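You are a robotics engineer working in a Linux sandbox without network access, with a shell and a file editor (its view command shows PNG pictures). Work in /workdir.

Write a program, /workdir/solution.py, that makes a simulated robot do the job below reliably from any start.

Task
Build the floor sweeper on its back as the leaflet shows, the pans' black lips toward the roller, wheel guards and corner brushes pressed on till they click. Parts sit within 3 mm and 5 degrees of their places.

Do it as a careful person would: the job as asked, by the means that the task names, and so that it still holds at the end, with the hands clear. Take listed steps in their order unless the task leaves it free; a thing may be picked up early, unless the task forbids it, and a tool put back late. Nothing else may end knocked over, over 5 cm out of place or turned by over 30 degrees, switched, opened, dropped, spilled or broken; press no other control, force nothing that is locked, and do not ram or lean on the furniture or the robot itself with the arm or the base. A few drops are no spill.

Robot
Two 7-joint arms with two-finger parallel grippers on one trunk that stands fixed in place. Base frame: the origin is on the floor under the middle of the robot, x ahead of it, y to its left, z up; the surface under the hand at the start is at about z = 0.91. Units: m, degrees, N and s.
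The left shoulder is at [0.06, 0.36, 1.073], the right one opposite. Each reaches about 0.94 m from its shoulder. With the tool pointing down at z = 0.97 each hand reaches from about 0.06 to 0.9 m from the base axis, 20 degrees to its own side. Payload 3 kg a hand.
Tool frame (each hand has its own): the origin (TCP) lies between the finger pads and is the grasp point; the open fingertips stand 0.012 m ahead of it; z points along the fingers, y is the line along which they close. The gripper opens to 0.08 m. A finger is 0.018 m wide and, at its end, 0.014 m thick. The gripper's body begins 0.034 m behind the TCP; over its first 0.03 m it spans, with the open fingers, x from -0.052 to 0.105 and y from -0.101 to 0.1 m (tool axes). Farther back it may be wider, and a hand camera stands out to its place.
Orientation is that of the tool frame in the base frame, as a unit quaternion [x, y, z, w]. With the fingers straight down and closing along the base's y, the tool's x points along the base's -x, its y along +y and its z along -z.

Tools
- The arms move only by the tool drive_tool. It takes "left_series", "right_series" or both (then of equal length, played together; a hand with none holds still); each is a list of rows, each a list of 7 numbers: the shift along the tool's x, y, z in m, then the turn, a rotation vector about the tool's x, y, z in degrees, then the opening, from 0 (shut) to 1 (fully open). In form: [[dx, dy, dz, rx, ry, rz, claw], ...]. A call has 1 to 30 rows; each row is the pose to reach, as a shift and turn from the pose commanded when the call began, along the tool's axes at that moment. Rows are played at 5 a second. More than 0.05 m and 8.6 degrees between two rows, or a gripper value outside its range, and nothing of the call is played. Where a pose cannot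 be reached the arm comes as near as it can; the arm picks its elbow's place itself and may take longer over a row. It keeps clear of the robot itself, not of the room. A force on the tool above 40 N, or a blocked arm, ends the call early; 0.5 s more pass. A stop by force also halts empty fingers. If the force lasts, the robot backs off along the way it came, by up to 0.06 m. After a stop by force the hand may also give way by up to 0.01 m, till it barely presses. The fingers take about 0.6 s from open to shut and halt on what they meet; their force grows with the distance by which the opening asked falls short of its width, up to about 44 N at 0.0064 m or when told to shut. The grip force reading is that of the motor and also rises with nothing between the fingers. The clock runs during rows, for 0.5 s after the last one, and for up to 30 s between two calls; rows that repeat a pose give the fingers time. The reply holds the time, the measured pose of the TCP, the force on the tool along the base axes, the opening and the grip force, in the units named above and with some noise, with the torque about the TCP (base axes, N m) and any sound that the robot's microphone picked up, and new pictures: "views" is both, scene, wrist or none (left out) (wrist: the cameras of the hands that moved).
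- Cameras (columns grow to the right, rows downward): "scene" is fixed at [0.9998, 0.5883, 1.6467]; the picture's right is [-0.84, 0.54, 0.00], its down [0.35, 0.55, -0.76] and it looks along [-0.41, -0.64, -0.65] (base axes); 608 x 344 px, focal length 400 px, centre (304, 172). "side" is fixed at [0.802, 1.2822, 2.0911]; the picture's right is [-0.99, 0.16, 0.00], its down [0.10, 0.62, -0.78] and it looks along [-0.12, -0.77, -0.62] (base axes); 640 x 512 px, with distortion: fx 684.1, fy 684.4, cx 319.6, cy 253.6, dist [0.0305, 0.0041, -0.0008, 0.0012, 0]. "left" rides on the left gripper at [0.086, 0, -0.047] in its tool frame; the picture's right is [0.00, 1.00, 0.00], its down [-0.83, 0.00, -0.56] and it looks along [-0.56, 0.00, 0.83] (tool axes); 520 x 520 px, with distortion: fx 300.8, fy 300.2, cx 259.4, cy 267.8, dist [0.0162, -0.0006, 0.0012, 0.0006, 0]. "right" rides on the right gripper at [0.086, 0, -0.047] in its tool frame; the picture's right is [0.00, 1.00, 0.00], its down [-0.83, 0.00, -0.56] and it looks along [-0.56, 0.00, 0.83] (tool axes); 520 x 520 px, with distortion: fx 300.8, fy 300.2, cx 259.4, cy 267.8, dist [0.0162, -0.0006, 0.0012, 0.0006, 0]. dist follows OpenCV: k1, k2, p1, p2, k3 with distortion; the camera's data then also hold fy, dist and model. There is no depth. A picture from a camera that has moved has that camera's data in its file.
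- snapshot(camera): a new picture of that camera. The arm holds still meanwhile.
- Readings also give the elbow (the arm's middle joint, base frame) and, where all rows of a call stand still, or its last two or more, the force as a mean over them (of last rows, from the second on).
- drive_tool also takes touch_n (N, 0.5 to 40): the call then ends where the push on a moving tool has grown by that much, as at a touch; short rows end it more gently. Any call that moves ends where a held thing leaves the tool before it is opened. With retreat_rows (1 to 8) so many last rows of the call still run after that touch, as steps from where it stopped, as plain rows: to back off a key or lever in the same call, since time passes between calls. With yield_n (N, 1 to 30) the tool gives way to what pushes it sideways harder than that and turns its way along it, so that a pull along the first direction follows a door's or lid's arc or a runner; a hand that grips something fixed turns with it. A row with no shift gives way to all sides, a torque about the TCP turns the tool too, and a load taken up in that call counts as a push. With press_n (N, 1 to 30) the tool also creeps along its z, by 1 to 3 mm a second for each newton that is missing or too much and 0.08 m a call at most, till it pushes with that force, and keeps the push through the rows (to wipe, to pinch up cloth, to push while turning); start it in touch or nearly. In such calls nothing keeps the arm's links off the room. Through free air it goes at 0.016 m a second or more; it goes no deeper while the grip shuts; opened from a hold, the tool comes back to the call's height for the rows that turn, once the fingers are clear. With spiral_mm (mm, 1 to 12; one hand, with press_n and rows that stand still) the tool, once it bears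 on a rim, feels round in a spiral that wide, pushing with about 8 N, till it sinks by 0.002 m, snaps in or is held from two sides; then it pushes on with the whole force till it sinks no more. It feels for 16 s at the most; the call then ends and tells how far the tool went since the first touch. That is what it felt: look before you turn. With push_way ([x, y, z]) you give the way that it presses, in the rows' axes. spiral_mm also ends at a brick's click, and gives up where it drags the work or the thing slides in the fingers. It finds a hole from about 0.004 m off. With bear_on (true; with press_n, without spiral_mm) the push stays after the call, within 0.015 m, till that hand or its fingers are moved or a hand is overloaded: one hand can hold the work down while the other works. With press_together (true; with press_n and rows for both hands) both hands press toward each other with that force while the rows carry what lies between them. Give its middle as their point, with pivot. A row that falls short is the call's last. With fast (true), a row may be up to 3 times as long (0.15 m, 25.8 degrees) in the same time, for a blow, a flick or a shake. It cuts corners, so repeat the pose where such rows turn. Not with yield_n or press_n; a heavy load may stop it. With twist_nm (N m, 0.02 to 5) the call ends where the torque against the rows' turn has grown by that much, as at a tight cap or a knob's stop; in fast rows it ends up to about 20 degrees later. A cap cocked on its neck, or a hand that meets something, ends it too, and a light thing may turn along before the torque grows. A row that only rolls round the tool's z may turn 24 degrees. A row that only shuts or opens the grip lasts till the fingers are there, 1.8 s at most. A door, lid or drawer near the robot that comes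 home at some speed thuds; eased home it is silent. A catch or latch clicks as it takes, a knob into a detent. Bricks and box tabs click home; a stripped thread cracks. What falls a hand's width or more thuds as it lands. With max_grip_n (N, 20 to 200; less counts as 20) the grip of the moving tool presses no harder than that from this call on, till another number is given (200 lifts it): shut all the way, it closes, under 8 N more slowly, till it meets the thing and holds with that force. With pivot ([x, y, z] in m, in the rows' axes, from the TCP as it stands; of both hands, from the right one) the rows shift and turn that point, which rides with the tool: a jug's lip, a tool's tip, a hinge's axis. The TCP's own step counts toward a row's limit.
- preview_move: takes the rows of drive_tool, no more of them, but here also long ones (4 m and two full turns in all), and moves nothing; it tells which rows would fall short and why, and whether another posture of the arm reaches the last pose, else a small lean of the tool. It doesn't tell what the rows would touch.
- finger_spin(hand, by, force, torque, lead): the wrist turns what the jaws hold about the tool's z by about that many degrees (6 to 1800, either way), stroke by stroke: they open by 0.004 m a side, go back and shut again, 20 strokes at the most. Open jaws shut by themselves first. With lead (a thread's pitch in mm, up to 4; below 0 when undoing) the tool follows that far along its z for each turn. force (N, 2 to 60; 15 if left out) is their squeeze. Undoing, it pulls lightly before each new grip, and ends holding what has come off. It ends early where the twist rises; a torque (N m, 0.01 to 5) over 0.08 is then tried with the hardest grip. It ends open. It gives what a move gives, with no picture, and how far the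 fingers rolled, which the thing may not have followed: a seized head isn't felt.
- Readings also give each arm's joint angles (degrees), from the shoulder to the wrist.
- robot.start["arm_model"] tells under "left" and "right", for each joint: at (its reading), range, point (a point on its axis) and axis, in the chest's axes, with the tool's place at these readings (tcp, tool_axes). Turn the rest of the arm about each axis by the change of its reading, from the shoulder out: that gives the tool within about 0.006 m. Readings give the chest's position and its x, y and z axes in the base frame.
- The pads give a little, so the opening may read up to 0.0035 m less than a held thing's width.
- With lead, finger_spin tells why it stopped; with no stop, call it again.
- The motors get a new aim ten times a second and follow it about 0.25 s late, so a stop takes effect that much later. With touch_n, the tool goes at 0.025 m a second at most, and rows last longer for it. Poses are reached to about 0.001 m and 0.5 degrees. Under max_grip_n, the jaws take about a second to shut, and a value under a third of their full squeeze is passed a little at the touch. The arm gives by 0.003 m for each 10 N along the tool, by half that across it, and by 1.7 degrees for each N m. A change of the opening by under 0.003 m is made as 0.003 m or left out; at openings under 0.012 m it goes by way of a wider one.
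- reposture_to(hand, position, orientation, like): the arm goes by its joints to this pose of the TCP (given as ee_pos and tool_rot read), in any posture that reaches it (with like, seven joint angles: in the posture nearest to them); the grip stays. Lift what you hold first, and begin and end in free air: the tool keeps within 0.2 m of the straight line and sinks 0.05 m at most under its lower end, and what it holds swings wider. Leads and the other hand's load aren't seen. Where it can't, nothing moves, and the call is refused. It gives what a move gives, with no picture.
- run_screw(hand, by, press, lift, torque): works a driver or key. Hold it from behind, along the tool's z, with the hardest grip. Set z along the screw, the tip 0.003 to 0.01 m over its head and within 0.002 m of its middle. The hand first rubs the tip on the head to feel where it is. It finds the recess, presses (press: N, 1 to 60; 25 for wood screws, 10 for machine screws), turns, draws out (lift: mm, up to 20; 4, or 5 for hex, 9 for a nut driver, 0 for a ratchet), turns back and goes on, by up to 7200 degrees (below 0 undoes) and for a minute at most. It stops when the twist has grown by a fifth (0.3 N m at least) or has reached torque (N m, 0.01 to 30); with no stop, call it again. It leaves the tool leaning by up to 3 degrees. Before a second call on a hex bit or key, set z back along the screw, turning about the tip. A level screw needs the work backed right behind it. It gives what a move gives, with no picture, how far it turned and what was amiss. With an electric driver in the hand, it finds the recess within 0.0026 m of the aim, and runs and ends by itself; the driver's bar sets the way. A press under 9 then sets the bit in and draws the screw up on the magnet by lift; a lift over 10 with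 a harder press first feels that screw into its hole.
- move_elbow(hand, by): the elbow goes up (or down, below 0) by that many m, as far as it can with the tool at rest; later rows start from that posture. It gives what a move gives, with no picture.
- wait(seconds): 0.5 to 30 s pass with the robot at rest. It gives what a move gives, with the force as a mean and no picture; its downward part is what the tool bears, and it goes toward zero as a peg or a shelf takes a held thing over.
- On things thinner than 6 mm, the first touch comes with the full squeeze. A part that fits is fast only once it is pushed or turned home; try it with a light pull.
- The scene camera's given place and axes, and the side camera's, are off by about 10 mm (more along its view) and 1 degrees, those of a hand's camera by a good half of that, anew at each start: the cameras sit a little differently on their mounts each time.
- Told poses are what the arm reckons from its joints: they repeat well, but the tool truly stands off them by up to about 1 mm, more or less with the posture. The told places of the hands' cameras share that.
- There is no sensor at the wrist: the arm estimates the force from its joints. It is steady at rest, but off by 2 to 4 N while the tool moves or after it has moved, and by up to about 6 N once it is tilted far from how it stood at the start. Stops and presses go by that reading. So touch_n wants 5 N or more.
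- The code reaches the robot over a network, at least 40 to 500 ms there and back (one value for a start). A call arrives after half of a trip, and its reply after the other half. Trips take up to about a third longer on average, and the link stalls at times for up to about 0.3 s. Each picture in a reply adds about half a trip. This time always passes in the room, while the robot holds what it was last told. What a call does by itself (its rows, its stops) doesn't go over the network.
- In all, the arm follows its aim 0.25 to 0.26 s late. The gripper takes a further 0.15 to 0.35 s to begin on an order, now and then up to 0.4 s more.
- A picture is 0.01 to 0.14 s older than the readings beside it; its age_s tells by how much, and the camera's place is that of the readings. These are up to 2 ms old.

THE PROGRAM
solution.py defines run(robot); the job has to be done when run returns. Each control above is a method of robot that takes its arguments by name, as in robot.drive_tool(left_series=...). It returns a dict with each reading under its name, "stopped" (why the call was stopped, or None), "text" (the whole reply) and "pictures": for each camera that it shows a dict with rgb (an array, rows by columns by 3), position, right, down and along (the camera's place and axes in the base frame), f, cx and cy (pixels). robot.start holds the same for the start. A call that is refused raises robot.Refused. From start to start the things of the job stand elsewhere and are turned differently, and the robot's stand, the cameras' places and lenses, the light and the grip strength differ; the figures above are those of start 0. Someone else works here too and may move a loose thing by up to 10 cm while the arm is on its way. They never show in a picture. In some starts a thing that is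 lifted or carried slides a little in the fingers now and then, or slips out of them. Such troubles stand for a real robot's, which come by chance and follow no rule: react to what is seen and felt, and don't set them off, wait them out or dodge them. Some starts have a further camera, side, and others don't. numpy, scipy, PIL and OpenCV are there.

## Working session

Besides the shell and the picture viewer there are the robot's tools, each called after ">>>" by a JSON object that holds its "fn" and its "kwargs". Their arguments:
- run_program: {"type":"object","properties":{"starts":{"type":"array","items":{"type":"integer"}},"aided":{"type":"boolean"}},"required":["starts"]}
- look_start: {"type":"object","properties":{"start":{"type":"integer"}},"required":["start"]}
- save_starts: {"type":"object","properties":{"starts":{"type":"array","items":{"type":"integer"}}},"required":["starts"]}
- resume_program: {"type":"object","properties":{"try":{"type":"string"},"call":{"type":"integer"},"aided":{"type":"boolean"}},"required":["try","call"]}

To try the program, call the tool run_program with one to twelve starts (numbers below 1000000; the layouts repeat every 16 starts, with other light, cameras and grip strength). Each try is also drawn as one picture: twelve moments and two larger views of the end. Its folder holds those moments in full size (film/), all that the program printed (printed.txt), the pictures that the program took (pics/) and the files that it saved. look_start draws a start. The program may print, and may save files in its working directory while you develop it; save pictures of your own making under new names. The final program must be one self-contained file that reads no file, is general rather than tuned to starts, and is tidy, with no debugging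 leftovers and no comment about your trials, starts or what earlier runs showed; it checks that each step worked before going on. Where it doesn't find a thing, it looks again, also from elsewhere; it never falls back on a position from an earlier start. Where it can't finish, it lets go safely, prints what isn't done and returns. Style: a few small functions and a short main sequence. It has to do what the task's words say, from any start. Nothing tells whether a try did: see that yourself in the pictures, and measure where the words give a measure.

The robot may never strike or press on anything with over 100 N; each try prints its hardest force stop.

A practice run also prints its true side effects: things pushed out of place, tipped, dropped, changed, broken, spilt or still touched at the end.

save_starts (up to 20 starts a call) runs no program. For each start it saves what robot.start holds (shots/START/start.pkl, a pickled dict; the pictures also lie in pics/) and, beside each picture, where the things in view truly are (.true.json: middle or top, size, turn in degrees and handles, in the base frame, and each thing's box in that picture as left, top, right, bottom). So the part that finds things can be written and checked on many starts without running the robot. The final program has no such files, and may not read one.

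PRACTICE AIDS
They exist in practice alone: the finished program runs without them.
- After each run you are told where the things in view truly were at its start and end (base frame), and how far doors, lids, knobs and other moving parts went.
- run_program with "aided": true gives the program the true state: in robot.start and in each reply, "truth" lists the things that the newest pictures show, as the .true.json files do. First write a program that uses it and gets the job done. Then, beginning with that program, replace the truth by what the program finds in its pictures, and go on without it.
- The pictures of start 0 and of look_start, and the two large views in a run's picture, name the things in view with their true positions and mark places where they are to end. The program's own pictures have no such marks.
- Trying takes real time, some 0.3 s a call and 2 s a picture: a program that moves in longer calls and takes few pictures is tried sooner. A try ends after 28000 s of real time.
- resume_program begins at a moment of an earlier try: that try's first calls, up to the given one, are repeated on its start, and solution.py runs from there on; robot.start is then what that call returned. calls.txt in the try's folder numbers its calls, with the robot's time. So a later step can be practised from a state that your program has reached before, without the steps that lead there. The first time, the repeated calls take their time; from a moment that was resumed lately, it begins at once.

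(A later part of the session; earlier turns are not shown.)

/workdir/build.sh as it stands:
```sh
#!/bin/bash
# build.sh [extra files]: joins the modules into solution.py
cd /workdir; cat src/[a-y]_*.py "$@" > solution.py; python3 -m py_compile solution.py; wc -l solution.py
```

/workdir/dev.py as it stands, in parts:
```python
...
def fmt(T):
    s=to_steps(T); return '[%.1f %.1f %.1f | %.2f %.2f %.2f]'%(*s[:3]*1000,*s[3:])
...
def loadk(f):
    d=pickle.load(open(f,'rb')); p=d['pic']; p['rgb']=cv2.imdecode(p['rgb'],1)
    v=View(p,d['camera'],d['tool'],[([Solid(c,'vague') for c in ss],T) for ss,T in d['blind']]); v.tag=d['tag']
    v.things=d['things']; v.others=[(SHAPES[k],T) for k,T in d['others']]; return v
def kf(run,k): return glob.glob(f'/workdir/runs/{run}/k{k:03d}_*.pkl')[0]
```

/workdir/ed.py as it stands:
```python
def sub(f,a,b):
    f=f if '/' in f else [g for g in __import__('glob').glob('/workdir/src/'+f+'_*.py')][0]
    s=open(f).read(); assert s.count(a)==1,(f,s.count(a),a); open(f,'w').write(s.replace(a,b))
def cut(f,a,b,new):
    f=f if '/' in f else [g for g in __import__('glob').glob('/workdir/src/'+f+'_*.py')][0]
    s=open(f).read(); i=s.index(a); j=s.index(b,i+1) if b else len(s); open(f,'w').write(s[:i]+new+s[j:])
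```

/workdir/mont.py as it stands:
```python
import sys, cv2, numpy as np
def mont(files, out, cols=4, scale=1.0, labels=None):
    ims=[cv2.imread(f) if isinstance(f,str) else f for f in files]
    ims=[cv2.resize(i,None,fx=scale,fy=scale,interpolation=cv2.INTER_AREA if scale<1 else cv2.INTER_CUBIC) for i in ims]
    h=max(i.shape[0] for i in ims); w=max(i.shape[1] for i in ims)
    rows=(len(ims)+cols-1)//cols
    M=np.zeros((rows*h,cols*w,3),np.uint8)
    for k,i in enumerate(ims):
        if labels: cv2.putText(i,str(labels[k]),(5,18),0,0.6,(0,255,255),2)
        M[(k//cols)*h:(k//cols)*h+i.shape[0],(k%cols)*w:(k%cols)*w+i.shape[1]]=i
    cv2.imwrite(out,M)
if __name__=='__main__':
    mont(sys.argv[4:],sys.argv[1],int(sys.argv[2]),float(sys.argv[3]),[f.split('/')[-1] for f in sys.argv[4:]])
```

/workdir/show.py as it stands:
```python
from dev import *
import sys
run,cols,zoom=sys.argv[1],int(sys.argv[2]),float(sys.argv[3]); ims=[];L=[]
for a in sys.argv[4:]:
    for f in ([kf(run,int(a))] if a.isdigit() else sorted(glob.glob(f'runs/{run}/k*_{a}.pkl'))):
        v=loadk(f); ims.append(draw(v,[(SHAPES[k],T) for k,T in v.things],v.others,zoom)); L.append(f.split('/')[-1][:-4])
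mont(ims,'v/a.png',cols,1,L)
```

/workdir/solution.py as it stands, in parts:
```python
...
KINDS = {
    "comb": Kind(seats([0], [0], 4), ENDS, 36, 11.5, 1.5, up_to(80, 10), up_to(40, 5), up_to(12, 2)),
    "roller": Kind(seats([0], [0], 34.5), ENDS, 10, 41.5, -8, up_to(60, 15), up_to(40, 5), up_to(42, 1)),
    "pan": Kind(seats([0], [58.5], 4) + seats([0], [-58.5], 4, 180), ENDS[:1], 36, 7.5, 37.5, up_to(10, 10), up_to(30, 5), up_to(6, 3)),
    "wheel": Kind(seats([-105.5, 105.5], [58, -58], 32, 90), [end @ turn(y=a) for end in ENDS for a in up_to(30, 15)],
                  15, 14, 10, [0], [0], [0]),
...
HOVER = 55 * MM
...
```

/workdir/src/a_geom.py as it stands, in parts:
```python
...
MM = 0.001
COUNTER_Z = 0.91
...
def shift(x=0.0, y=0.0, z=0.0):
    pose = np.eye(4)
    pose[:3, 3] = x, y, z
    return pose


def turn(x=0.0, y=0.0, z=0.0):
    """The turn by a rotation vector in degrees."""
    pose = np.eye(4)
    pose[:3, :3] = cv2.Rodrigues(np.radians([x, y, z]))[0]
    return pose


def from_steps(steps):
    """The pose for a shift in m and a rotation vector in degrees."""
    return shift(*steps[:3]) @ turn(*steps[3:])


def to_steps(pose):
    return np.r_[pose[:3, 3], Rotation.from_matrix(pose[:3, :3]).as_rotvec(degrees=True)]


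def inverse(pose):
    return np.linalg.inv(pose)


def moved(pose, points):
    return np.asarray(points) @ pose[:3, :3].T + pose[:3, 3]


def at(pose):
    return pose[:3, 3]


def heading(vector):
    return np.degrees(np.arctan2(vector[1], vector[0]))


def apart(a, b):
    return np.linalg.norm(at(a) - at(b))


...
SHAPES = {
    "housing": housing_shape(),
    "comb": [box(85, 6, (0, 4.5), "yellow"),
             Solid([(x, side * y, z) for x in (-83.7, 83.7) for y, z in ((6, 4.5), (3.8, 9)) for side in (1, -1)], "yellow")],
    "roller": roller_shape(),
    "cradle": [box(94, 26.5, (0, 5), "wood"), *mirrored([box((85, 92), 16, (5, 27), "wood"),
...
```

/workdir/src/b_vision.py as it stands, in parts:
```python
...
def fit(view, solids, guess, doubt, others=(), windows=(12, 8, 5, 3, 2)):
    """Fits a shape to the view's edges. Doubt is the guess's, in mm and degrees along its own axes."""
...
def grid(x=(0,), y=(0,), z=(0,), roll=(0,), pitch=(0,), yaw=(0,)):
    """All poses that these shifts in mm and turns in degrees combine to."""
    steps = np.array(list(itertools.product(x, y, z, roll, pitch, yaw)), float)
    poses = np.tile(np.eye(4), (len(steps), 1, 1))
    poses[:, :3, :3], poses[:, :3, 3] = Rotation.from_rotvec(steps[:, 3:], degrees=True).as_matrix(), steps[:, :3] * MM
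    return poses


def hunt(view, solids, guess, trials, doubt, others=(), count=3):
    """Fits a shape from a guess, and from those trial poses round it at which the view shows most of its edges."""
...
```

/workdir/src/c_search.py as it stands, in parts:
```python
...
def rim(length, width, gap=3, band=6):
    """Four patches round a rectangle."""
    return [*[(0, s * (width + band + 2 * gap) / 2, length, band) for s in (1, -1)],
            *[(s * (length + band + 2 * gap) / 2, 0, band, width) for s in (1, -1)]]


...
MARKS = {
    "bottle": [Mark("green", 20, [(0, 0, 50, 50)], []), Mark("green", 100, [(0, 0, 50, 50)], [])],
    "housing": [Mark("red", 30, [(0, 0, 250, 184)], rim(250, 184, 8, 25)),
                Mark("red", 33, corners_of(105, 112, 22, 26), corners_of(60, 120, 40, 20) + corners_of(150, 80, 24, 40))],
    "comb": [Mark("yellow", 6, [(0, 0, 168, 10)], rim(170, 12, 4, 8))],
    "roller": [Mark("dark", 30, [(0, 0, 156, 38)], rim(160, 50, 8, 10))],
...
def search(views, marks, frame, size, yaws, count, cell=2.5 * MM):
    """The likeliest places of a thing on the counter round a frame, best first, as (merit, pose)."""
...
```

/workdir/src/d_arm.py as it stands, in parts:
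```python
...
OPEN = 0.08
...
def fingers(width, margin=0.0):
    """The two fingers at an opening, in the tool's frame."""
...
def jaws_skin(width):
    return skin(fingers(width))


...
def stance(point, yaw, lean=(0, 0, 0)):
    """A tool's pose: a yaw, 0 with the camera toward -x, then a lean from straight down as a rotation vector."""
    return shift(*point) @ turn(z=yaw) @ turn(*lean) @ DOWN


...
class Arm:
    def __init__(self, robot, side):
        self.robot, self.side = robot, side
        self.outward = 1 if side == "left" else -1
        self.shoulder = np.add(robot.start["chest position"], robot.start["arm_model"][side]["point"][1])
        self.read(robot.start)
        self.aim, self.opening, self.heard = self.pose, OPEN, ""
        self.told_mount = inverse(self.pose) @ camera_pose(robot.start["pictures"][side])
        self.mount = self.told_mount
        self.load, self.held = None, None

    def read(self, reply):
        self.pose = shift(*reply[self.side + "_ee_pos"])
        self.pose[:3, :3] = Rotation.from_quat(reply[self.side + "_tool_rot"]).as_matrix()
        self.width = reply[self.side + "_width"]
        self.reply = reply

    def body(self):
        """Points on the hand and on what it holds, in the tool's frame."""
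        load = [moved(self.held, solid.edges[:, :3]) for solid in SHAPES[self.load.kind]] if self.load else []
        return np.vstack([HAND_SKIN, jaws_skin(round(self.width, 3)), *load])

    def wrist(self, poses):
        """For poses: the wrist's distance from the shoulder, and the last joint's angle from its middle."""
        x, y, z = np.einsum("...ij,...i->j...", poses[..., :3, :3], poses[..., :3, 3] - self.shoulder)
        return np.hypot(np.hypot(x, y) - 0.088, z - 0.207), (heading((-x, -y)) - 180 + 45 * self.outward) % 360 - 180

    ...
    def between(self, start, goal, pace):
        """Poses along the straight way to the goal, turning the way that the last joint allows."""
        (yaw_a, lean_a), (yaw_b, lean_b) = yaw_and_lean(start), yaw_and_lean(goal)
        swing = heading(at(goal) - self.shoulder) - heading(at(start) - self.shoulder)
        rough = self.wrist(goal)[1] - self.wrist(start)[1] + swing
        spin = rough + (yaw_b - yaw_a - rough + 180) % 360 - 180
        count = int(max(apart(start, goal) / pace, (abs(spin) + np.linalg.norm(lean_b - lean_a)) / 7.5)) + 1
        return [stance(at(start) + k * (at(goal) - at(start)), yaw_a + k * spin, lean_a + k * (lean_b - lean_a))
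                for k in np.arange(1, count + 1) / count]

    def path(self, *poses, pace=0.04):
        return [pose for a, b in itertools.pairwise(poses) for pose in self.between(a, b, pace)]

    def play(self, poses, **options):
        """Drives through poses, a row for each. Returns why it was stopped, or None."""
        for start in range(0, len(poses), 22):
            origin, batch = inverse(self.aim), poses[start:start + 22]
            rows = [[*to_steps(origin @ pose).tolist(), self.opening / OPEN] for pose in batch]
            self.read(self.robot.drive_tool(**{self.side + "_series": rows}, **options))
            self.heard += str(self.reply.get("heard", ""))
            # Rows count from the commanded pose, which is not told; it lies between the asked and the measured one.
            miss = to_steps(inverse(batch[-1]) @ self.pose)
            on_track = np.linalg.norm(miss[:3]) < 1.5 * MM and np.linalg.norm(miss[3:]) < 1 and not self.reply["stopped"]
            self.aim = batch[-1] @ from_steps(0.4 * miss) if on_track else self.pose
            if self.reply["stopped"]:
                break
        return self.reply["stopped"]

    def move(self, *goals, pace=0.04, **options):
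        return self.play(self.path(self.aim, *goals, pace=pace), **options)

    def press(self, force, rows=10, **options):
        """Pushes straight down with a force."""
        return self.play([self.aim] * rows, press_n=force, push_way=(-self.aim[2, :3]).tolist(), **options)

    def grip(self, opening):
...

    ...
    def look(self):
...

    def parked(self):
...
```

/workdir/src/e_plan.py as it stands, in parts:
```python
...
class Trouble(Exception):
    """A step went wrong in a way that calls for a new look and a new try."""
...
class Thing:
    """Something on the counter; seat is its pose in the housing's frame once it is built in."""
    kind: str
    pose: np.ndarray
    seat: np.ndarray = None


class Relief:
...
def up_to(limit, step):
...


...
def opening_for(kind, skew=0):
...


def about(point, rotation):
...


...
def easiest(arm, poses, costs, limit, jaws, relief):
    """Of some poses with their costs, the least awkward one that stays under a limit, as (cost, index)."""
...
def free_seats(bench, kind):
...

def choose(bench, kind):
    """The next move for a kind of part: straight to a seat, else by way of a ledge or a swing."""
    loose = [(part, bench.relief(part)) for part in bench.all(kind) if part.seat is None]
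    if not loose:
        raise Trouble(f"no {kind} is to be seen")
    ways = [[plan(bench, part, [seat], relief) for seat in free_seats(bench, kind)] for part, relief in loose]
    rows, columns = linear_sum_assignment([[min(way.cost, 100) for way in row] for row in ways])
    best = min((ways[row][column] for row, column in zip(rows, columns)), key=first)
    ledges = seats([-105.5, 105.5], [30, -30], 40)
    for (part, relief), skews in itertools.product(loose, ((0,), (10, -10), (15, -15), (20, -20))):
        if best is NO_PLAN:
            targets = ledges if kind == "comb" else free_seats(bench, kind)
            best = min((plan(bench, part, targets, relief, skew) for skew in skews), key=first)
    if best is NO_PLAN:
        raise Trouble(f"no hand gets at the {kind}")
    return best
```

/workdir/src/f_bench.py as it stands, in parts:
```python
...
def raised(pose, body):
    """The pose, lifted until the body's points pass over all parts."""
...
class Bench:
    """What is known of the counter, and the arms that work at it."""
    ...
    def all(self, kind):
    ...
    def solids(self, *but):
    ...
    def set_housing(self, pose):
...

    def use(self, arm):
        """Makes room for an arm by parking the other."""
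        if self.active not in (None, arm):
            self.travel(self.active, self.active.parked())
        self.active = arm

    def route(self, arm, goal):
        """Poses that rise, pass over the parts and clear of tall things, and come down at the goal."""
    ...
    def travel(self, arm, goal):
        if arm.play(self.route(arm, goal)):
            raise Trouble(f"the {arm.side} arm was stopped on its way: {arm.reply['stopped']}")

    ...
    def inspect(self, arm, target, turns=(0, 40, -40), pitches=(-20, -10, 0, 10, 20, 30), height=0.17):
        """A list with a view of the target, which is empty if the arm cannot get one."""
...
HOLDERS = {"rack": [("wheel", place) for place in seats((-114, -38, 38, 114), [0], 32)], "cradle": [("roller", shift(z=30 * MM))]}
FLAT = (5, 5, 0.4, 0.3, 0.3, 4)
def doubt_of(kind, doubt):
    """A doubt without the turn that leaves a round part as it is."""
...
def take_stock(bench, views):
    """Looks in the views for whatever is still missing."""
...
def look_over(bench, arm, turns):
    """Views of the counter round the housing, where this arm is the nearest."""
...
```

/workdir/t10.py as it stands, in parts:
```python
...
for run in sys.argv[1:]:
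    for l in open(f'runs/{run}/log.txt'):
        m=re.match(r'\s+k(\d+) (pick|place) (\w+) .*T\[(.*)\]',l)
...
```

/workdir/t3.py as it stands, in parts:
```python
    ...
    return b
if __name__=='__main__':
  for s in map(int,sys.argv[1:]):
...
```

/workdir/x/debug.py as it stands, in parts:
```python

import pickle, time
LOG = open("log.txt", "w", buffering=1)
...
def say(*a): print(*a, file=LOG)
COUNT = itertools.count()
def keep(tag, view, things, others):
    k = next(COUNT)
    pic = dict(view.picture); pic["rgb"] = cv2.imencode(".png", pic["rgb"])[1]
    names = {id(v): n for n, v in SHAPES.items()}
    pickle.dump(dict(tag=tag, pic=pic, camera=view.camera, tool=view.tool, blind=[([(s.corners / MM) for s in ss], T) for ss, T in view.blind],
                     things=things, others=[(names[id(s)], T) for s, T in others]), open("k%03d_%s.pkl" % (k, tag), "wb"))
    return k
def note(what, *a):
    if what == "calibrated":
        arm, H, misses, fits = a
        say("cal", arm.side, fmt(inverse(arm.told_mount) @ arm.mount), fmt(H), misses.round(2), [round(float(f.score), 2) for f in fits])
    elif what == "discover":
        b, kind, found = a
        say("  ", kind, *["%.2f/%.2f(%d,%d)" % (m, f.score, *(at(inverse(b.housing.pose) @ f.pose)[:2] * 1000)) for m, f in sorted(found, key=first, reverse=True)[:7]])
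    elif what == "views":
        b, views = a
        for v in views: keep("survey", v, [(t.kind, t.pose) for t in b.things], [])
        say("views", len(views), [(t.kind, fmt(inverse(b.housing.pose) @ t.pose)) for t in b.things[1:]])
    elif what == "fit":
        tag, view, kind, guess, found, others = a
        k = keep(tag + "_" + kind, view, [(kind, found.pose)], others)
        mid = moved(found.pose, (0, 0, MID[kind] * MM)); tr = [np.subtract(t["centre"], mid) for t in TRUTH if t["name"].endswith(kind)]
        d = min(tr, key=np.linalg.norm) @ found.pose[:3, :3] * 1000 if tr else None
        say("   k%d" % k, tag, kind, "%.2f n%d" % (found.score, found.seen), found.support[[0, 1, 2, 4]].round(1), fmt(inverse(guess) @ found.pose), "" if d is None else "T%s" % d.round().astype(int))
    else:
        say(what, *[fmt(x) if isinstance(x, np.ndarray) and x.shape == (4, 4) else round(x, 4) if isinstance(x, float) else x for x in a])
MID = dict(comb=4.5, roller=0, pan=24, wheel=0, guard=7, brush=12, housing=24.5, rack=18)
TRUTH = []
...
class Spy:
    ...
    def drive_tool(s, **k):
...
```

```bash
cd /workdir && python3 - <<'E'
from ed import *
sub('e','((0,), (10, -10), (15, -15), (20, -20))','((0,), (15, -15), (10, -10, 20, -20))')
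cut('d','    def play(','    def move(','''    def play(self, poses, **options):
        """Drives through poses, a row for each. Returns why it did not get to the end, or None."""
        for start in range(0, len(poses), 22):
            origin, batch = inverse(self.aim), poses[start:start + 22]
            rows = [[*to_steps(origin @ pose).tolist(), self.opening / OPEN] for pose in batch]
            self.read(self.robot.drive_tool(**{self.side + "_series": rows}, **options))
            self.heard += str(self.reply.get("heard", ""))
            miss = to_steps(inverse(batch[-1]) @ self.pose)
            off = max(np.linalg.norm(miss[:3]) / (1.5 * MM), np.linalg.norm(miss[3:]))
            stopped = self.reply["stopped"] or ("it fell short" if off > 4 or off > 1 and batch[-1] is not poses[-1] and apart(
                self.pose, poses[start + 22]) > 0.049 else None)
            # Rows count from the commanded pose, which is not told; it lies between the asked and the measured one.
            self.aim = self.pose if stopped or off > 1 else batch[-1] @ from_steps(0.4 * miss)
            if stopped:
                return stopped
        return None

''')
sub('d','''            stopped = self.reply["stopped"] or ("it fell short" if off > 4 or off > 1 and batch[-1] is not poses[-1] and apart(
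                self.pose, poses[start + 22]) > 0.049 else None)
''','''            stopped = self.reply["stopped"] or ("it fell short" if off > 3 else None)
''')
sub('d','''(abs(spin) + np.linalg.norm(lean_b - lean_a)) / 7.5)) + 1''','''(abs(spin) + np.linalg.norm(lean_b - lean_a)) / 7.5)) + 1''')
sub('d','''        for start in range(0, len(poses), 22):
            origin, batch = inverse(self.aim), poses[start:start + 22]
''','''        while poses:
            origin, batch, poses = inverse(self.aim), self.between(self.aim, poses[0], 0.045) + poses[1:22], poses[22:]
''')
sub('d','''        self.load, self.held = None, None''','''        self.load, self.held, self.origin = None, None, None''')
sub('e','''    seat: np.ndarray = None
''','''    seat: np.ndarray = None
    clicked: bool = False
''')
E
cat > src/g_work.py <<'E'


# ---------------------------------------------------------------- keeping track of things

NEARBY = grid(x=up_to(12, 1.5), y=up_to(12, 1.5), yaw=up_to(6, 1.5))
SLIDES = grid(y=(-1, 0, 1), z=range(-18, 9))
PIVOTS = grid(y=(-1, 0, 1), z=np.arange(-12, 5, 1.5), pitch=range(-14, 15))
ASTRAY = grid(x=up_to(8, 2), y=up_to(8, 2), z=range(0, 14, 2), pitch=up_to(6, 3))
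FIXED = (0.7, 0.7, 0.3, 0.2, 0.2, 0.4)


def sight(bench, view, thing, doubt, trials=None):
    """Fits a thing where it is thought to be, and also from trial poses round there."""
    shape, doubt, others = SHAPES[thing.kind], doubt_of(thing.kind, doubt), bench.solids(thing)
    found = fit(view, shape, thing.pose, doubt, others) if trials is None else hunt(view, shape, thing.pose, trials, doubt, others)
    note("fit", view, thing.kind, thing.pose, found, others)
    return found


def gap(kind, pose, other):
    """How far the ends of a part at one pose are from its ends at another, as two vectors."""
    ends = np.array(KINDS[kind].ends) * MM
    return min((moved(pose, ends) - moved(other, way) for way in (ends, ends[::-1])), key=np.linalg.norm)


def locate(bench, view, part, doubt=FLAT):
    """Measures a loose part anew. Returns how far it is from where it was thought to be."""
    found = sight(bench, view, part, doubt, part.pose @ NEARBY)
    distance = np.linalg.norm(gap(part.kind, found.pose, part.pose), axis=1).max()
    if found.score < (0.35 if distance < 4 * MM else 0.6):
        raise Trouble(f"the {part.kind} is not where it was")
    part.pose = found.pose
    return distance


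def follow_housing(bench, view):
    """Corrects the housing's pose by a close view. Returns whether it is about where it was."""
    found = sight(bench, view, bench.housing, FLAT)
    there = found.score > 0.45 and apart(found.pose, bench.housing.pose) < 5 * MM
    if there:
        bench.set_housing(found.pose)
    return there


def find_housing(bench):
    """Looks for the housing from above, wherever it may have been pushed."""
    known = bench.housing.pose
    for arm, turns in itertools.product(bench.by_turn(), ((0, 40, -40), (90, -90, 60, -60))):
        for view in bench.inspect(arm, moved(known, (0, 0, 0.03)), turns) if arm is bench.active or not bench.active.load else []:
            fits = []
            for guess in (known, search([view], MARKS["housing"], known, (0.3, 0.3), up_to(30, 2), 1, 4 * MM)[0][1]):
                bench.set_housing(guess)
                fits.append(sight(bench, view, bench.housing, FLAT, guess @ NEARBY))
            found = max(fits, key=lambda found: found.score)
            bench.set_housing(found.pose if found.score > 0.6 else known)
            if found.score > 0.6:
                return view
    raise Trouble("the housing is not to be seen")


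def check_hold(bench, arm, view):
    """Notes if the held part has slid or swung in the fingers."""
    part = arm.load
    if not arm.holds():
        raise Trouble(f"the {part.kind} is not between the fingers")
    level = shift(*at(view.tool)) @ turn(z=heading(view.tool[:3, 1]) - 90)
    ways = [(0.0, None, FIXED), (0.1, SLIDES, (0.5, 0.7, 1, 0.2, 0.2, 0.4))]
    ways += [(0.25, PIVOTS, (0.7, 0.7, 1, 0.2, 1, 0.4))] * (KINDS[part.kind].ends is LONG)
    fits = [(sight(bench, view, part, doubt, None if moves is None else level @ moves @ inverse(level) @ part.pose), margin)
            for margin, moves, doubt in ways]
    found = max(fits, key=lambda entry: entry[0].score - entry[1])[0]
    if found.score > 0.45 and abs(gap(part.kind, found.pose, part.pose)[:, 2]).max() > 1.5 * MM:
        note("SLID", inverse(part.pose) @ found.pose)
        part.pose, arm.held = found.pose, inverse(view.tool) @ found.pose


def check_seat(bench, view, part):
    """Whether a part that was let go sits in its seat. If not, it counts as loose again."""
    home = sight(bench, view, part, (2, 2, 1, 0.5, 0.5, 1))
    astray = sight(bench, view, part, (2, 2, 2, 1, 2, 2), part.pose @ ASTRAY)
    found = home if home.score > astray.score - 0.15 else astray
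    x, y, z = abs(gap(part.kind, found.pose, part.pose) @ bench.housing.pose[:3, :3]).max(0) / MM
    note("seat", part.kind, round(float(found.score), 2), np.round([x, y, z], 1))
    if found.score < 0.3:
        part.seat = None
        raise Trouble(f"the {part.kind} is not to be seen in its place")
    if found.score > 0.5 and (max(x, y) > (2.2 if part.kind == "roller" else 3.5) or z > 4 + 2 * KINDS[part.kind].clicks):
        part.pose, part.seat = found.pose, None
    return part.seat is not None


# ---------------------------------------------------------------- taking and fitting parts

# Ways into a tight seat, one end first and then against that wall: x, y, z in mm and a tilt in degrees.
ENTRIES = {"comb": [(-3, 0, 47, 4), (-3, 0, 38, 4), (1.5, 0, 37, 4), (1.5, 0, 31, 0), (0, 0, 27, 0)],
           "pan": [(-3, -2, 47, 4), (-3, -2, 38, 4), (1.5, -2, 37, 4), (1.5, -2, 31, 0), (0, -2, 28, 0),
                   (0, 1.3, 22, 0), (0, 1, 7, 0)]}


def reach_for(bench, way):
    """Brings the open fingers round a part. Returns False, without that, if it has moved a little."""
    arm, part = way.arm, way.part
    bench.use(arm)
    for view in bench.inspect(arm, at(part.pose), (0, 40, -40, 80, -80)) if part.kind == "roller" else []:
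        if locate(bench, view, part) > 4 * MM:
            return False
    arm.opening = opening_for(part.kind, way.skew)
    bench.travel(arm, part.pose @ way.twin @ way.grasp @ shift(z=-HOVER))
    known = part.pose
    if locate(bench, arm.look(), part) > 5 * MM:
        return False
    if part.kind == "roller":
        part.pose = part.pose @ shift(x=at(inverse(part.pose) @ known)[0])
    goal = part.pose @ way.twin @ way.grasp
    arm.move(goal @ shift(z=-HOVER))
    stopped = arm.move(goal, pace=0.005, touch_n=8)
    if stopped:
        note("short", inverse(goal) @ arm.pose)
    if stopped and apart(arm.pose, goal) > 2 * MM:
        arm.move(goal @ shift(z=-HOVER), pace=0.015)
        raise Trouble(f"the hand did not get down to the {part.kind}: {stopped}")
    return True


def swing(bench, way):
    """Turns a part on the counter by closing the fingers on it askew."""
    arm, before = way.arm, way.part.pose
    arm.move(arm.aim, max_grip_n=20)
    arm.grip(0)
    arm.grip(opening_for(way.part.kind))
    arm.move(arm.aim @ shift(z=-HOVER), pace=0.015, max_grip_n=200)
    change = about(moved(before @ way.twin, (way.grasp[0, 3], 0, 0)), turn(z=way.skew))
    for thing in [way.part] + bench.all("cradle") * (way.part.kind == "roller"):
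        thing.pose = change @ thing.pose


def lift(bench, way):
    """Grips a part and lifts it clear."""
    arm, part = way.arm, way.part
    goal = part.pose @ way.twin @ way.grasp
    arm.grip(0)
    note("gripped", part.kind, arm.width, arm.reply[arm.side + "_grip_force"], inverse(goal) @ arm.pose)
    x, _, z, _, lean, _ = to_steps(inverse(arm.pose) @ goal)
    arm.load, arm.held, arm.origin = part, from_steps((x, 0, z, 0, lean, 0)) @ inverse(way.grasp), goal @ inverse(way.grasp)
    if not arm.holds():
        raise Trouble(f"the fingers missed the {part.kind}")
    free = shift(z=0.015) @ goal
    stopped = arm.play(arm.path(goal, free, pace=0.005) + arm.path(free, raised(free, arm.body()), pace=0.015))
    if stopped:
        raise Trouble(f"lifting the {part.kind} was stopped: {stopped}")
    check_hold(bench, arm, arm.look())


def way_in(arm, target, entry):
    """The tool's poses down to a target, in rows short enough for a gentle touch."""
    side = min((1, -1), key=lambda side: arm.wrist(target @ turn(y=4 * side) @ inverse(arm.held))[0])
    stops = [target @ shift(side * x * MM, y * MM, z * MM) @ turn(y=side * tilt) for x, y, z, tilt in entry]
    stops = stops or [shift(z=(KINDS[arm.load.kind].depth + 6) * MM) @ target]
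    stops = [pose @ inverse(arm.held) for pose in (*stops, shift(z=-4 * MM) @ target)]
    above = shift(z=max(at(arm.aim)[2] - at(stops[0])[2], 0)) @ stops[0]
    return above, arm.path(above, stops[0], pace=0.005) + arm.path(*stops, pace=0.002)


def lower(bench, arm, target, entry=()):
    """Lowers the held part onto a target, feeling for the way in if it lands on a rim. Returns whether it is down."""
    def heights():
        return gap(arm.load.kind, arm.pose @ arm.held, target)[:, 2]

    limit, before = (4.3 if KINDS[arm.load.kind].clicks else 3.0) * MM, np.inf
    above, poses = way_in(arm, target, entry)
    arm.move(above)
    arm.play(poses, touch_n=7)
    note("down", inverse(target) @ arm.pose @ arm.held, arm.reply[arm.side + "_contact_force"], arm.reply[arm.side + "_torque"])
    check_hold(bench, arm, arm.look())
    while limit < heights().max() < before - 2 * MM and np.ptp(heights()) < 7 * MM:
        before = heights().max()
        arm.press(10, spiral_mm=4)
        note("spiral", inverse(target) @ arm.pose @ arm.held, arm.width)
        check_hold(bench, arm, arm.look())
    return heights().max() < limit


def let_go(arm):
    part, arm.load = arm.load, None
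    arm.grip(opening_for(part.kind))
    arm.move(arm.aim @ shift(z=-HOVER), pace=0.015)


def put(bench, way):
    """Sets the held part down at its target and lets go."""
    arm, part = way.arm, way.part
    seat = next((seat for seat in KINDS[part.kind].seats if apart(seat, way.target) < MM), None)
    arm.heard = ""
    for attempt in range(4):
        if attempt:
            find_housing(bench)
        bench.travel(arm, raised(bench.housing.pose @ way.target @ inverse(arm.held), arm.body()))
        view = arm.look()
        check_hold(bench, arm, view)
        if follow_housing(bench, view) or attempt:
            entry = ENTRIES.get(part.kind, ()) if seat is not None and attempt != 2 else ()
            if lower(bench, arm, bench.housing.pose @ way.target, entry):
                break
    else:
        raise Trouble(f"the {part.kind} does not go in")
    let_go(arm)
    part.seat, part.pose = seat, bench.housing.pose @ (way.target if seat is None else seat)
    view = arm.look()
    if part.kind == "roller" or not follow_housing(bench, view):
        view = find_housing(bench)
    if seat is not None:
        check_seat(bench, view, part)


def click_home(bench, part):
    """Presses on a part's top with the shut fingertips until it clicks."""
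    top = moved(part.pose, (0, 0, max(solid.corners[:, 2].max() for solid in SHAPES[part.kind])))
    poses = np.array([stance(top + (0, 0, 12 * MM), heading(part.pose[:3, 0]) + yaw) for yaw in range(0, 360, 30)])
    relief = bench.relief(part)
    (cost, index), arm = min(((easiest(arm, poses, np.full(len(poses), 3.0 * (arm is not bench.active)), np.inf, jaws_skin(0.0), relief), arm)
                              for arm in bench.arms), key=first)
    if cost == np.inf:
        raise Trouble(f"no hand gets at the {part.kind} to press it")
    bench.use(arm)
    arm.opening, arm.heard = 0, ""
    bench.travel(arm, shift(z=0.02) @ poses[index])
    arm.move(shift(z=-4 * MM) @ poses[index], pace=0.002, touch_n=6)
    note("top", inverse(poses[index]) @ arm.pose)
    for force in (22, 26, 30):
        if "snap" not in arm.heard:
            arm.press(force)
            note("pressed", force, inverse(poses[index]) @ arm.pose, arm.reply[arm.side + "_contact_force"])
    arm.move(shift(z=0.02) @ poses[index], pace=0.005)
    part.clicked = "snap" in arm.heard
    if not part.clicked:
        raise Trouble(f"the {part.kind} does not click")


# ---------------------------------------------------------------- the job

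def put_back(bench):
    """Returns what the hand still holds to where it was taken from."""
    arm = bench.active
    if arm.holds():
        bench.travel(arm, raised(arm.origin @ inverse(arm.held), arm.body()))
        lower(bench, arm, arm.origin)
    if arm.load:
        let_go(arm)


def look_again(bench):
    """Frees the hand, checks what is built in, and takes stock of the loose things anew."""
    spot = at(bench.active.pose) * (1, 1, 0) + (0, 0, COUNTER_Z + 0.02)
    put_back(bench)
    views = bench.inspect(bench.active, spot) + bench.inspect(bench.active, spot, (60, -60, 100, -100))
    views.append(find_housing(bench))
    stay = ["housing", "leaflet", "bottle"] + [holder for holder, loads in HOLDERS.items() if not free_seats(bench, loads[0][0])]
    bench.things = [thing for thing in bench.things if thing.seat is not None or thing.kind in stay]
    for arm in bench.by_turn():
        views += look_over(bench, arm, (0, 40, -40))
    note("views", bench, views)
    take_stock(bench, views)
    note("views", bench, [])


def unfinished(bench):
    """The kinds of parts that are not all built in, in the leaflet's order."""
    return [kind for kind, spec in KINDS.items()
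            if free_seats(bench, kind) or spec.clicks and not all(part.clicked for part in bench.all(kind))]


def do_step(bench, kind):
    """Presses home a part that waits for it, or else fits the next one."""
    for part in bench.all(kind):
        if KINDS[kind].clicks and part.seat is not None and not part.clicked:
            return click_home(bench, part)
    way = choose(bench, kind)
    note("plan", kind, way.arm.side, way.cost, way.twin, way.grasp, way.target, way.skew)
    if not reach_for(bench, way):
        return None
    if way.skew:
        return swing(bench, way)
    lift(bench, way)
    return put(bench, way)


def build(bench):
    """Works through the steps, with a new look round after each mishap."""
    mishaps, sure = 0, True
    for _ in range(60):
        if not unfinished(bench) or mishaps > 6:
            break
        try:
            if not sure:
                look_again(bench)
            sure = True
            do_step(bench, unfinished(bench)[0])
        except (Trouble, bench.robot.Refused) as trouble:
            print("looking again:", trouble)
            note("TROUBLE", str(trouble), inverse(bench.housing.pose) @ bench.active.pose, bench.active.width)
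            mishaps, sure = mishaps + 1, False


def withdraw(bench):
    put_back(bench)
    bench.travel(bench.active, bench.active.parked())


def run(robot):
    bench = Bench(robot)
    for stage in (survey, build, withdraw):
        try:
            stage(bench)
        except (Trouble, robot.Refused) as trouble:
            print("stopped:", trouble)
    print("not done: " + ", ".join(unfinished(bench)) if unfinished(bench) else "the sweeper is built")
E
python3 - <<'E'
from ed import *
sub('d','''    def body(self):''','''    def holds(self):
        return self.load is not None and abs(self.width - KINDS[self.load.kind].width * MM) < 5 * MM

    def body(self):''')
sub('f','''    def use(self, arm):''','''    def by_turn(self):
        return sorted(self.arms, key=lambda arm: arm is not self.active)

    def use(self, arm):''')
sub('f','''        if arm.play(self.route(arm, goal)):
            raise Trouble(f"the {arm.side} arm was stopped on its way: {arm.reply['stopped']}")''','''        stopped = arm.play(self.route(arm, goal))
        if stopped:
            note("stuck", inverse(goal) @ arm.pose, arm.reply["text"])
            raise Trouble(f"the {arm.side} arm was stopped on its way: {stopped}")''')
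cut('x/debug.py','    elif what == "fit":','    else:\n        say(what','''    elif what == "fit":
        view, kind, guess, found, others = a
        f = sys._getframe(2); f = f.f_back if f.f_code.co_name == "<listcomp>" else f; tag = f.f_code.co_name.split("_")[-1].replace("housing", f.f_code.co_name[:4])
        k = keep(tag + "_" + kind, view, [(kind, found.pose), (kind, guess)], others, TRUTH)
        mid = moved(found.pose, (0, 0, MID[kind] * MM)); tr = [np.subtract(t["centre"], mid) for t in TRUTH if t["name"].endswith(kind)]
        d = min(tr, key=np.linalg.norm) @ found.pose[:3, :3] * 1000 if tr else None
        say("   k%d" % k, tag, kind, "%.2f" % found.score, fmt(inverse(guess) @ found.pose), "" if d is None else "T%s" % d.round().astype(int))
''')
cut('x/debug.py','def keep(','def note(','''LAST = [None, None]
def keep(tag, view, things, others, truth=()):
    k = next(COUNT)
    pic = dict(view.picture); pic["rgb"] = LAST[1] if view is LAST[0] else cv2.imencode(".png", pic["rgb"])[1]
    if view is not LAST[0]: LAST[:] = view, k
    names = {id(v): n for n, v in SHAPES.items()}
    pickle.dump(dict(tag=tag, pic=pic, camera=view.camera, tool=view.tool, blind=[([(s.corners / MM) for s in ss], T) for ss, T in view.blind],
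                     things=things, truth=list(truth), others=[(names[id(s)], T) for s, T in others]), open("k%03d_%s.pkl" % (k, tag), "wb"))
    return k
''')
sub('x/debug.py','import pickle, time','import pickle, time, sys')
sub('dev.py',"p['rgb']=cv2.imdecode(p['rgb'],1)\n","\n    if isinstance(p['rgb'],int): p['rgb']=pickle.load(open(glob.glob(f.rsplit('/',1)[0]+'/k%03d_*'%p['rgb'])[0],'rb'))['pic']['rgb']\n    p['rgb']=cv2.imdecode(p['rgb'],1)\n")
sub('dev.py',"v.things=d['things'];","v.things=d['things']; v.truth=d.get('truth');") if False else None
E
sed -i "s/v.things=d\['things'\];/v.things=d['things']; v.truth=d.get('truth');/" dev.py; grep -n "imdecode" dev.py
cat > lg.py <<'E'
import sys,glob,re
# lg.py RUNGLOB [from] [to] : compact log
def compact(d):
    out=[]; last=None
    for l in open(d+'/log.txt').read().split('\n'):
        l=re.sub(r'-?0\.00?(?=[ \]])',lambda m:'0' if not l[m.start()-1].isdigit() else m[0],l)
        m=re.match(r'\s+k(\d+) (\w+) (\w+) ([\d.]+) (\[.*?\]) ?(T.*)?',l)
        if m:
            if last and last[0][2]==m[2] and m[2] in('hold','seat','find') : last.append(m); out.pop()
            else: last=[m]
            mar={'hold':[0,.1,.25],'seat':[0,.15]}.get(m[2],[0]*9)
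            b=max(zip(last,mar*4),key=lambda e:float(e[0][4])-e[1])[0]
            out.append('  k%s %s %s %s %s'%(b[1],b[2],'/'.join(h[4].lstrip('0') for h in last),b[5],re.sub(r' +',' ',b[6] or '')))
            if m[2]=='hold' and len(last)==(3 if m[3] in('comb','pan','roller') else 2): last=None
        elif re.match(r'   [a-z]+ |   [a-z]+$|views|      STOP.*it sank|      SPIRAL',l) or not l: continue
        else: out.append(l); last=None
    return out
if __name__=='__main__':
  for d in sorted(glob.glob('/workdir/runs/'+sys.argv[1]+('' if sys.argv[1][-1]=='/' else '*'))):
    print('==',d.strip('/').split('/')[-1]); out=compact(d)
    a=int(sys.argv[2]) if len(sys.argv)>2 else 0; b=int(sys.argv[3]) if len(sys.argv)>3 else None
    print('\n'.join(x[:200] for x in out[a:b]))
E
cat > ev.py <<'E'
import sys,glob,re
from lg import compact
# ev.py RUNGLOB [n before] [pattern]: only the lines round troubles
n=int(sys.argv[2]) if len(sys.argv)>2 else 6
pat=sys.argv[3] if len(sys.argv)>3 else 'TROUBLE|STOP|thud'
for d in sorted(glob.glob('/workdir/runs/'+sys.argv[1]+('' if sys.argv[1][-1]=='/' else '*'))):
    L=compact(d); keep=set(); print('==',d.strip('/').split('/')[-1],len(L),open(d+'/printed.txt').read().strip().split('\n')[-1][:100])
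    for i,l in enumerate(L):
        if re.search(pat,l): keep|=set(range(max(0,i-n),i+1))
    last=-1
    for i in sorted(keep):
        if i!=last+1 and n: print('...')
        print(i,L[i][:220]); last=i
E
sed -i 's/for k,T in v.things\]/for k,T in (v.things if "survey" in f else v.things[:1])]/' show.py
./build.sh x/debug.py
```

```text
30:    d=pickle.load(open(f,'rb')); p=d['pic']; p['rgb']=cv2.imdecode(p['rgb'],1)
1452 solution.pyTraceback (most recent call last):
  File "<stdin>", line 34, in <module>
  File "/workdir/ed.py", line 2, in sub
    f=f if '/' in f else [g for g in __import__('glob').glob('/workdir/src/'+f+'_*.py')][0]
                         ~~~~~~~~~~~~~~~~~~~~~~~~~~~~~~~~~~~~~~~~~~~~~~~~~~~~~~~~~~~~~~~^^^
IndexError: list index out of range
```

```bash
cd /workdir && python3 - <<'E'
from ed import *
sub('./dev.py',"p['rgb']=cv2.imdecode(p['rgb'],1)\n","\n    if isinstance(p['rgb'],int): p['rgb']=pickle.load(open(glob.glob(f.rsplit('/',1)[0]+'/k%03d_*'%p['rgb'])[0],'rb'))['pic']['rgb']\n    p['rgb']=cv2.imdecode(p['rgb'],1)\n")
E
./build.sh x/debug.py; python3 -m pyflakes solution.py 2>/dev/null | head
```

```text
1452 solution.py
```

>>> {"fn": "run_program", "kwargs": {"starts": [0,1], "aided": true}}

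```text
start 0: the program ran to its end; ended at 657 s after 277 calls; force stops 0; side effects: none; picture: runs/016_start0/film.png
truly, at the start (base frame, m): red sweeper housing middle [0.655, -0.087, 0.934], turned -135.0 degrees; yellow comb middle [0.878, 0.051, 0.914], turned -135.0 degrees; brush roller middle [0.926, 0.001, 0.94], turned -125.0 degrees; grey dust pan middle [0.748, 0.162, 0.934], turned -132.0 degrees; grey dust pan middle [0.851, 0.102, 0.934], turned -134.0 degrees; sweeper wheel middle [0.317, -0.248, 0.942], turned -135.0 degrees; sweeper wheel middle [0.37, -0.302, 0.942], turned -135.0 degrees; sweeper wheel middle [0.424, -0.356, 0.942], turned -135.0 degrees; sweeper wheel middle [0.477, -0.41, 0.942], turned -135.0 degrees; black wheel guard middle [0.49, -0.173, 0.917], turned -136.0 degrees; black wheel guard middle [0.434, -0.24, 0.917], turned -139.0 degrees; corner brush middle [0.827, -0.151, 0.922], turned 18.0 degrees; corner brush middle [0.694, -0.296, 0.922], turned 76.0 degrees; corner brush middle [0.594, -0.341, 0.922], turned 177.0 degrees; corner brush middle [0.591, -0.504, 0.922], turned 22.0 degrees; wheel rack middle [0.397, -0.329, 0.928], turned -135.0 degrees
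truly, at the end (base frame, m): red sweeper housing middle [0.653, -0.083, 0.934], turned -135.0 degrees; yellow comb middle [0.653, -0.082, 0.918], turned -135.0 degrees; brush roller middle [0.926, 0.001, 0.94], turned -125.0 degrees; grey dust pan middle [0.748, 0.162, 0.934], turned -132.0 degrees; grey dust pan middle [0.851, 0.102, 0.934], turned -134.0 degrees; sweeper wheel middle [0.317, -0.248, 0.942], turned -135.0 degrees; sweeper wheel middle [0.37, -0.302, 0.942], turned -135.0 degrees; sweeper wheel middle [0.424, -0.356, 0.942], turned -135.0 degrees; sweeper wheel middle [0.477, -0.41, 0.942], turned -135.0 degrees; black wheel guard middle [0.49, -0.172, 0.917], turned -136.0 degrees; black wheel guard middle [0.434, -0.24, 0.917], turned -139.0 degrees; corner brush middle [0.827, -0.151, 0.922], turned 18.0 degrees; corner brush middle [0.694, -0.296, 0.922], turned 76.0 degrees; corner brush middle [0.594, -0.341, 0.922], turned 177.0 degrees; corner brush middle [0.591, -0.504, 0.922], turned 22.0 degrees; wheel rack middle [0.397, -0.329, 0.928], turned -135.0 degrees
truly, parts that move: top sink unit drawer slides from 0 (shut) to 475 (open) mm: 0 at the start, 0 to 0 on the way, 0 at the end
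looking again: the fingers missed the comb
looking again: no comb is to be seen
looking again: no comb is to be seen
looking again: no comb is to be seen
looking again: no comb is to be seen
looking again: no comb is to be seen
looking again: no comb is to be seen
not done: comb, roller, pan, wheel, guard, brush

start 1: the program ran to its end; ended at 1119 s after 544 calls; force stops 0; side effects: none; picture: runs/016_start1/film.png
truly, at the start (base frame, m): red sweeper housing middle [0.637, 0.072, 0.934], turned -133.0 degrees; yellow comb middle [0.86, 0.204, 0.914], turned -121.0 degrees; brush roller middle [0.954, 0.109, 0.94], turned -113.0 degrees; grey dust pan middle [0.755, 0.331, 0.934], turned -135.0 degrees; grey dust pan middle [0.808, 0.27, 0.934], turned 41.0 degrees; sweeper wheel middle [0.343, -0.122, 0.942], turned -134.0 degrees; sweeper wheel middle [0.398, -0.174, 0.942], turned -134.0 degrees; sweeper wheel middle [0.453, -0.227, 0.942], turned -134.0 degrees; sweeper wheel middle [0.508, -0.279, 0.942], turned -134.0 degrees; black wheel guard middle [0.508, -0.044, 0.917], turned -133.0 degrees; black wheel guard middle [0.445, -0.086, 0.917], turned -132.0 degrees; corner brush middle [0.635, -0.189, 0.922], turned -176.0 degrees; corner brush middle [0.582, -0.157, 0.922], turned 50.0 degrees; corner brush middle [0.749, -0.057, 0.922], turned -71.0 degrees; corner brush middle [0.543, -0.212, 0.922], turned 22.0 degrees; sweeper leaflet middle [0.817, -0.216, 1.043], turned -135.0 degrees
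truly, at the end (base frame, m): red sweeper housing middle [0.633, 0.073, 0.934], turned -133.0 degrees; yellow comb middle [0.634, 0.073, 0.918], turned -133.0 degrees; brush roller middle [0.633, 0.072, 0.945], turned -133.0 degrees; grey dust pan middle [0.676, 0.033, 0.938], turned -133.0 degrees; grey dust pan middle [0.591, 0.113, 0.938], turned 47.0 degrees; sweeper wheel middle [0.518, 0.035, 0.942], turned -133.0 degrees; sweeper wheel middle [0.663, 0.189, 0.942], turned -133.0 degrees; sweeper wheel middle [0.603, -0.044, 0.942], turned -133.0 degrees; sweeper wheel middle [0.747, 0.11, 0.942], turned -133.0 degrees; black wheel guard middle [0.561, -0.004, 0.957], turned -133.0 degrees; black wheel guard middle [0.705, 0.15, 0.957], turned -133.0 degrees; corner brush middle [0.646, -0.083, 0.955], turned -180.0 degrees; corner brush middle [0.789, 0.071, 0.954], turned 70.0 degrees; corner brush middle [0.478, 0.074, 0.954], turned -22.0 degrees; corner brush middle [0.621, 0.228, 0.954], turned 83.0 degrees
truly, parts that move: top sink unit drawer slides from 0 (shut) to 475 (open) mm: 0 at the start, 0 to 0 on the way, 0 at the end
looking again: the roller is not where it was
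looking again: the brush is not between the fingers
looking again: no brush is to be seen
looking again: no brush is to be seen
looking again: no brush is to be seen
looking again: no brush is to be seen
looking again: no brush is to be seen
not done: brush
```

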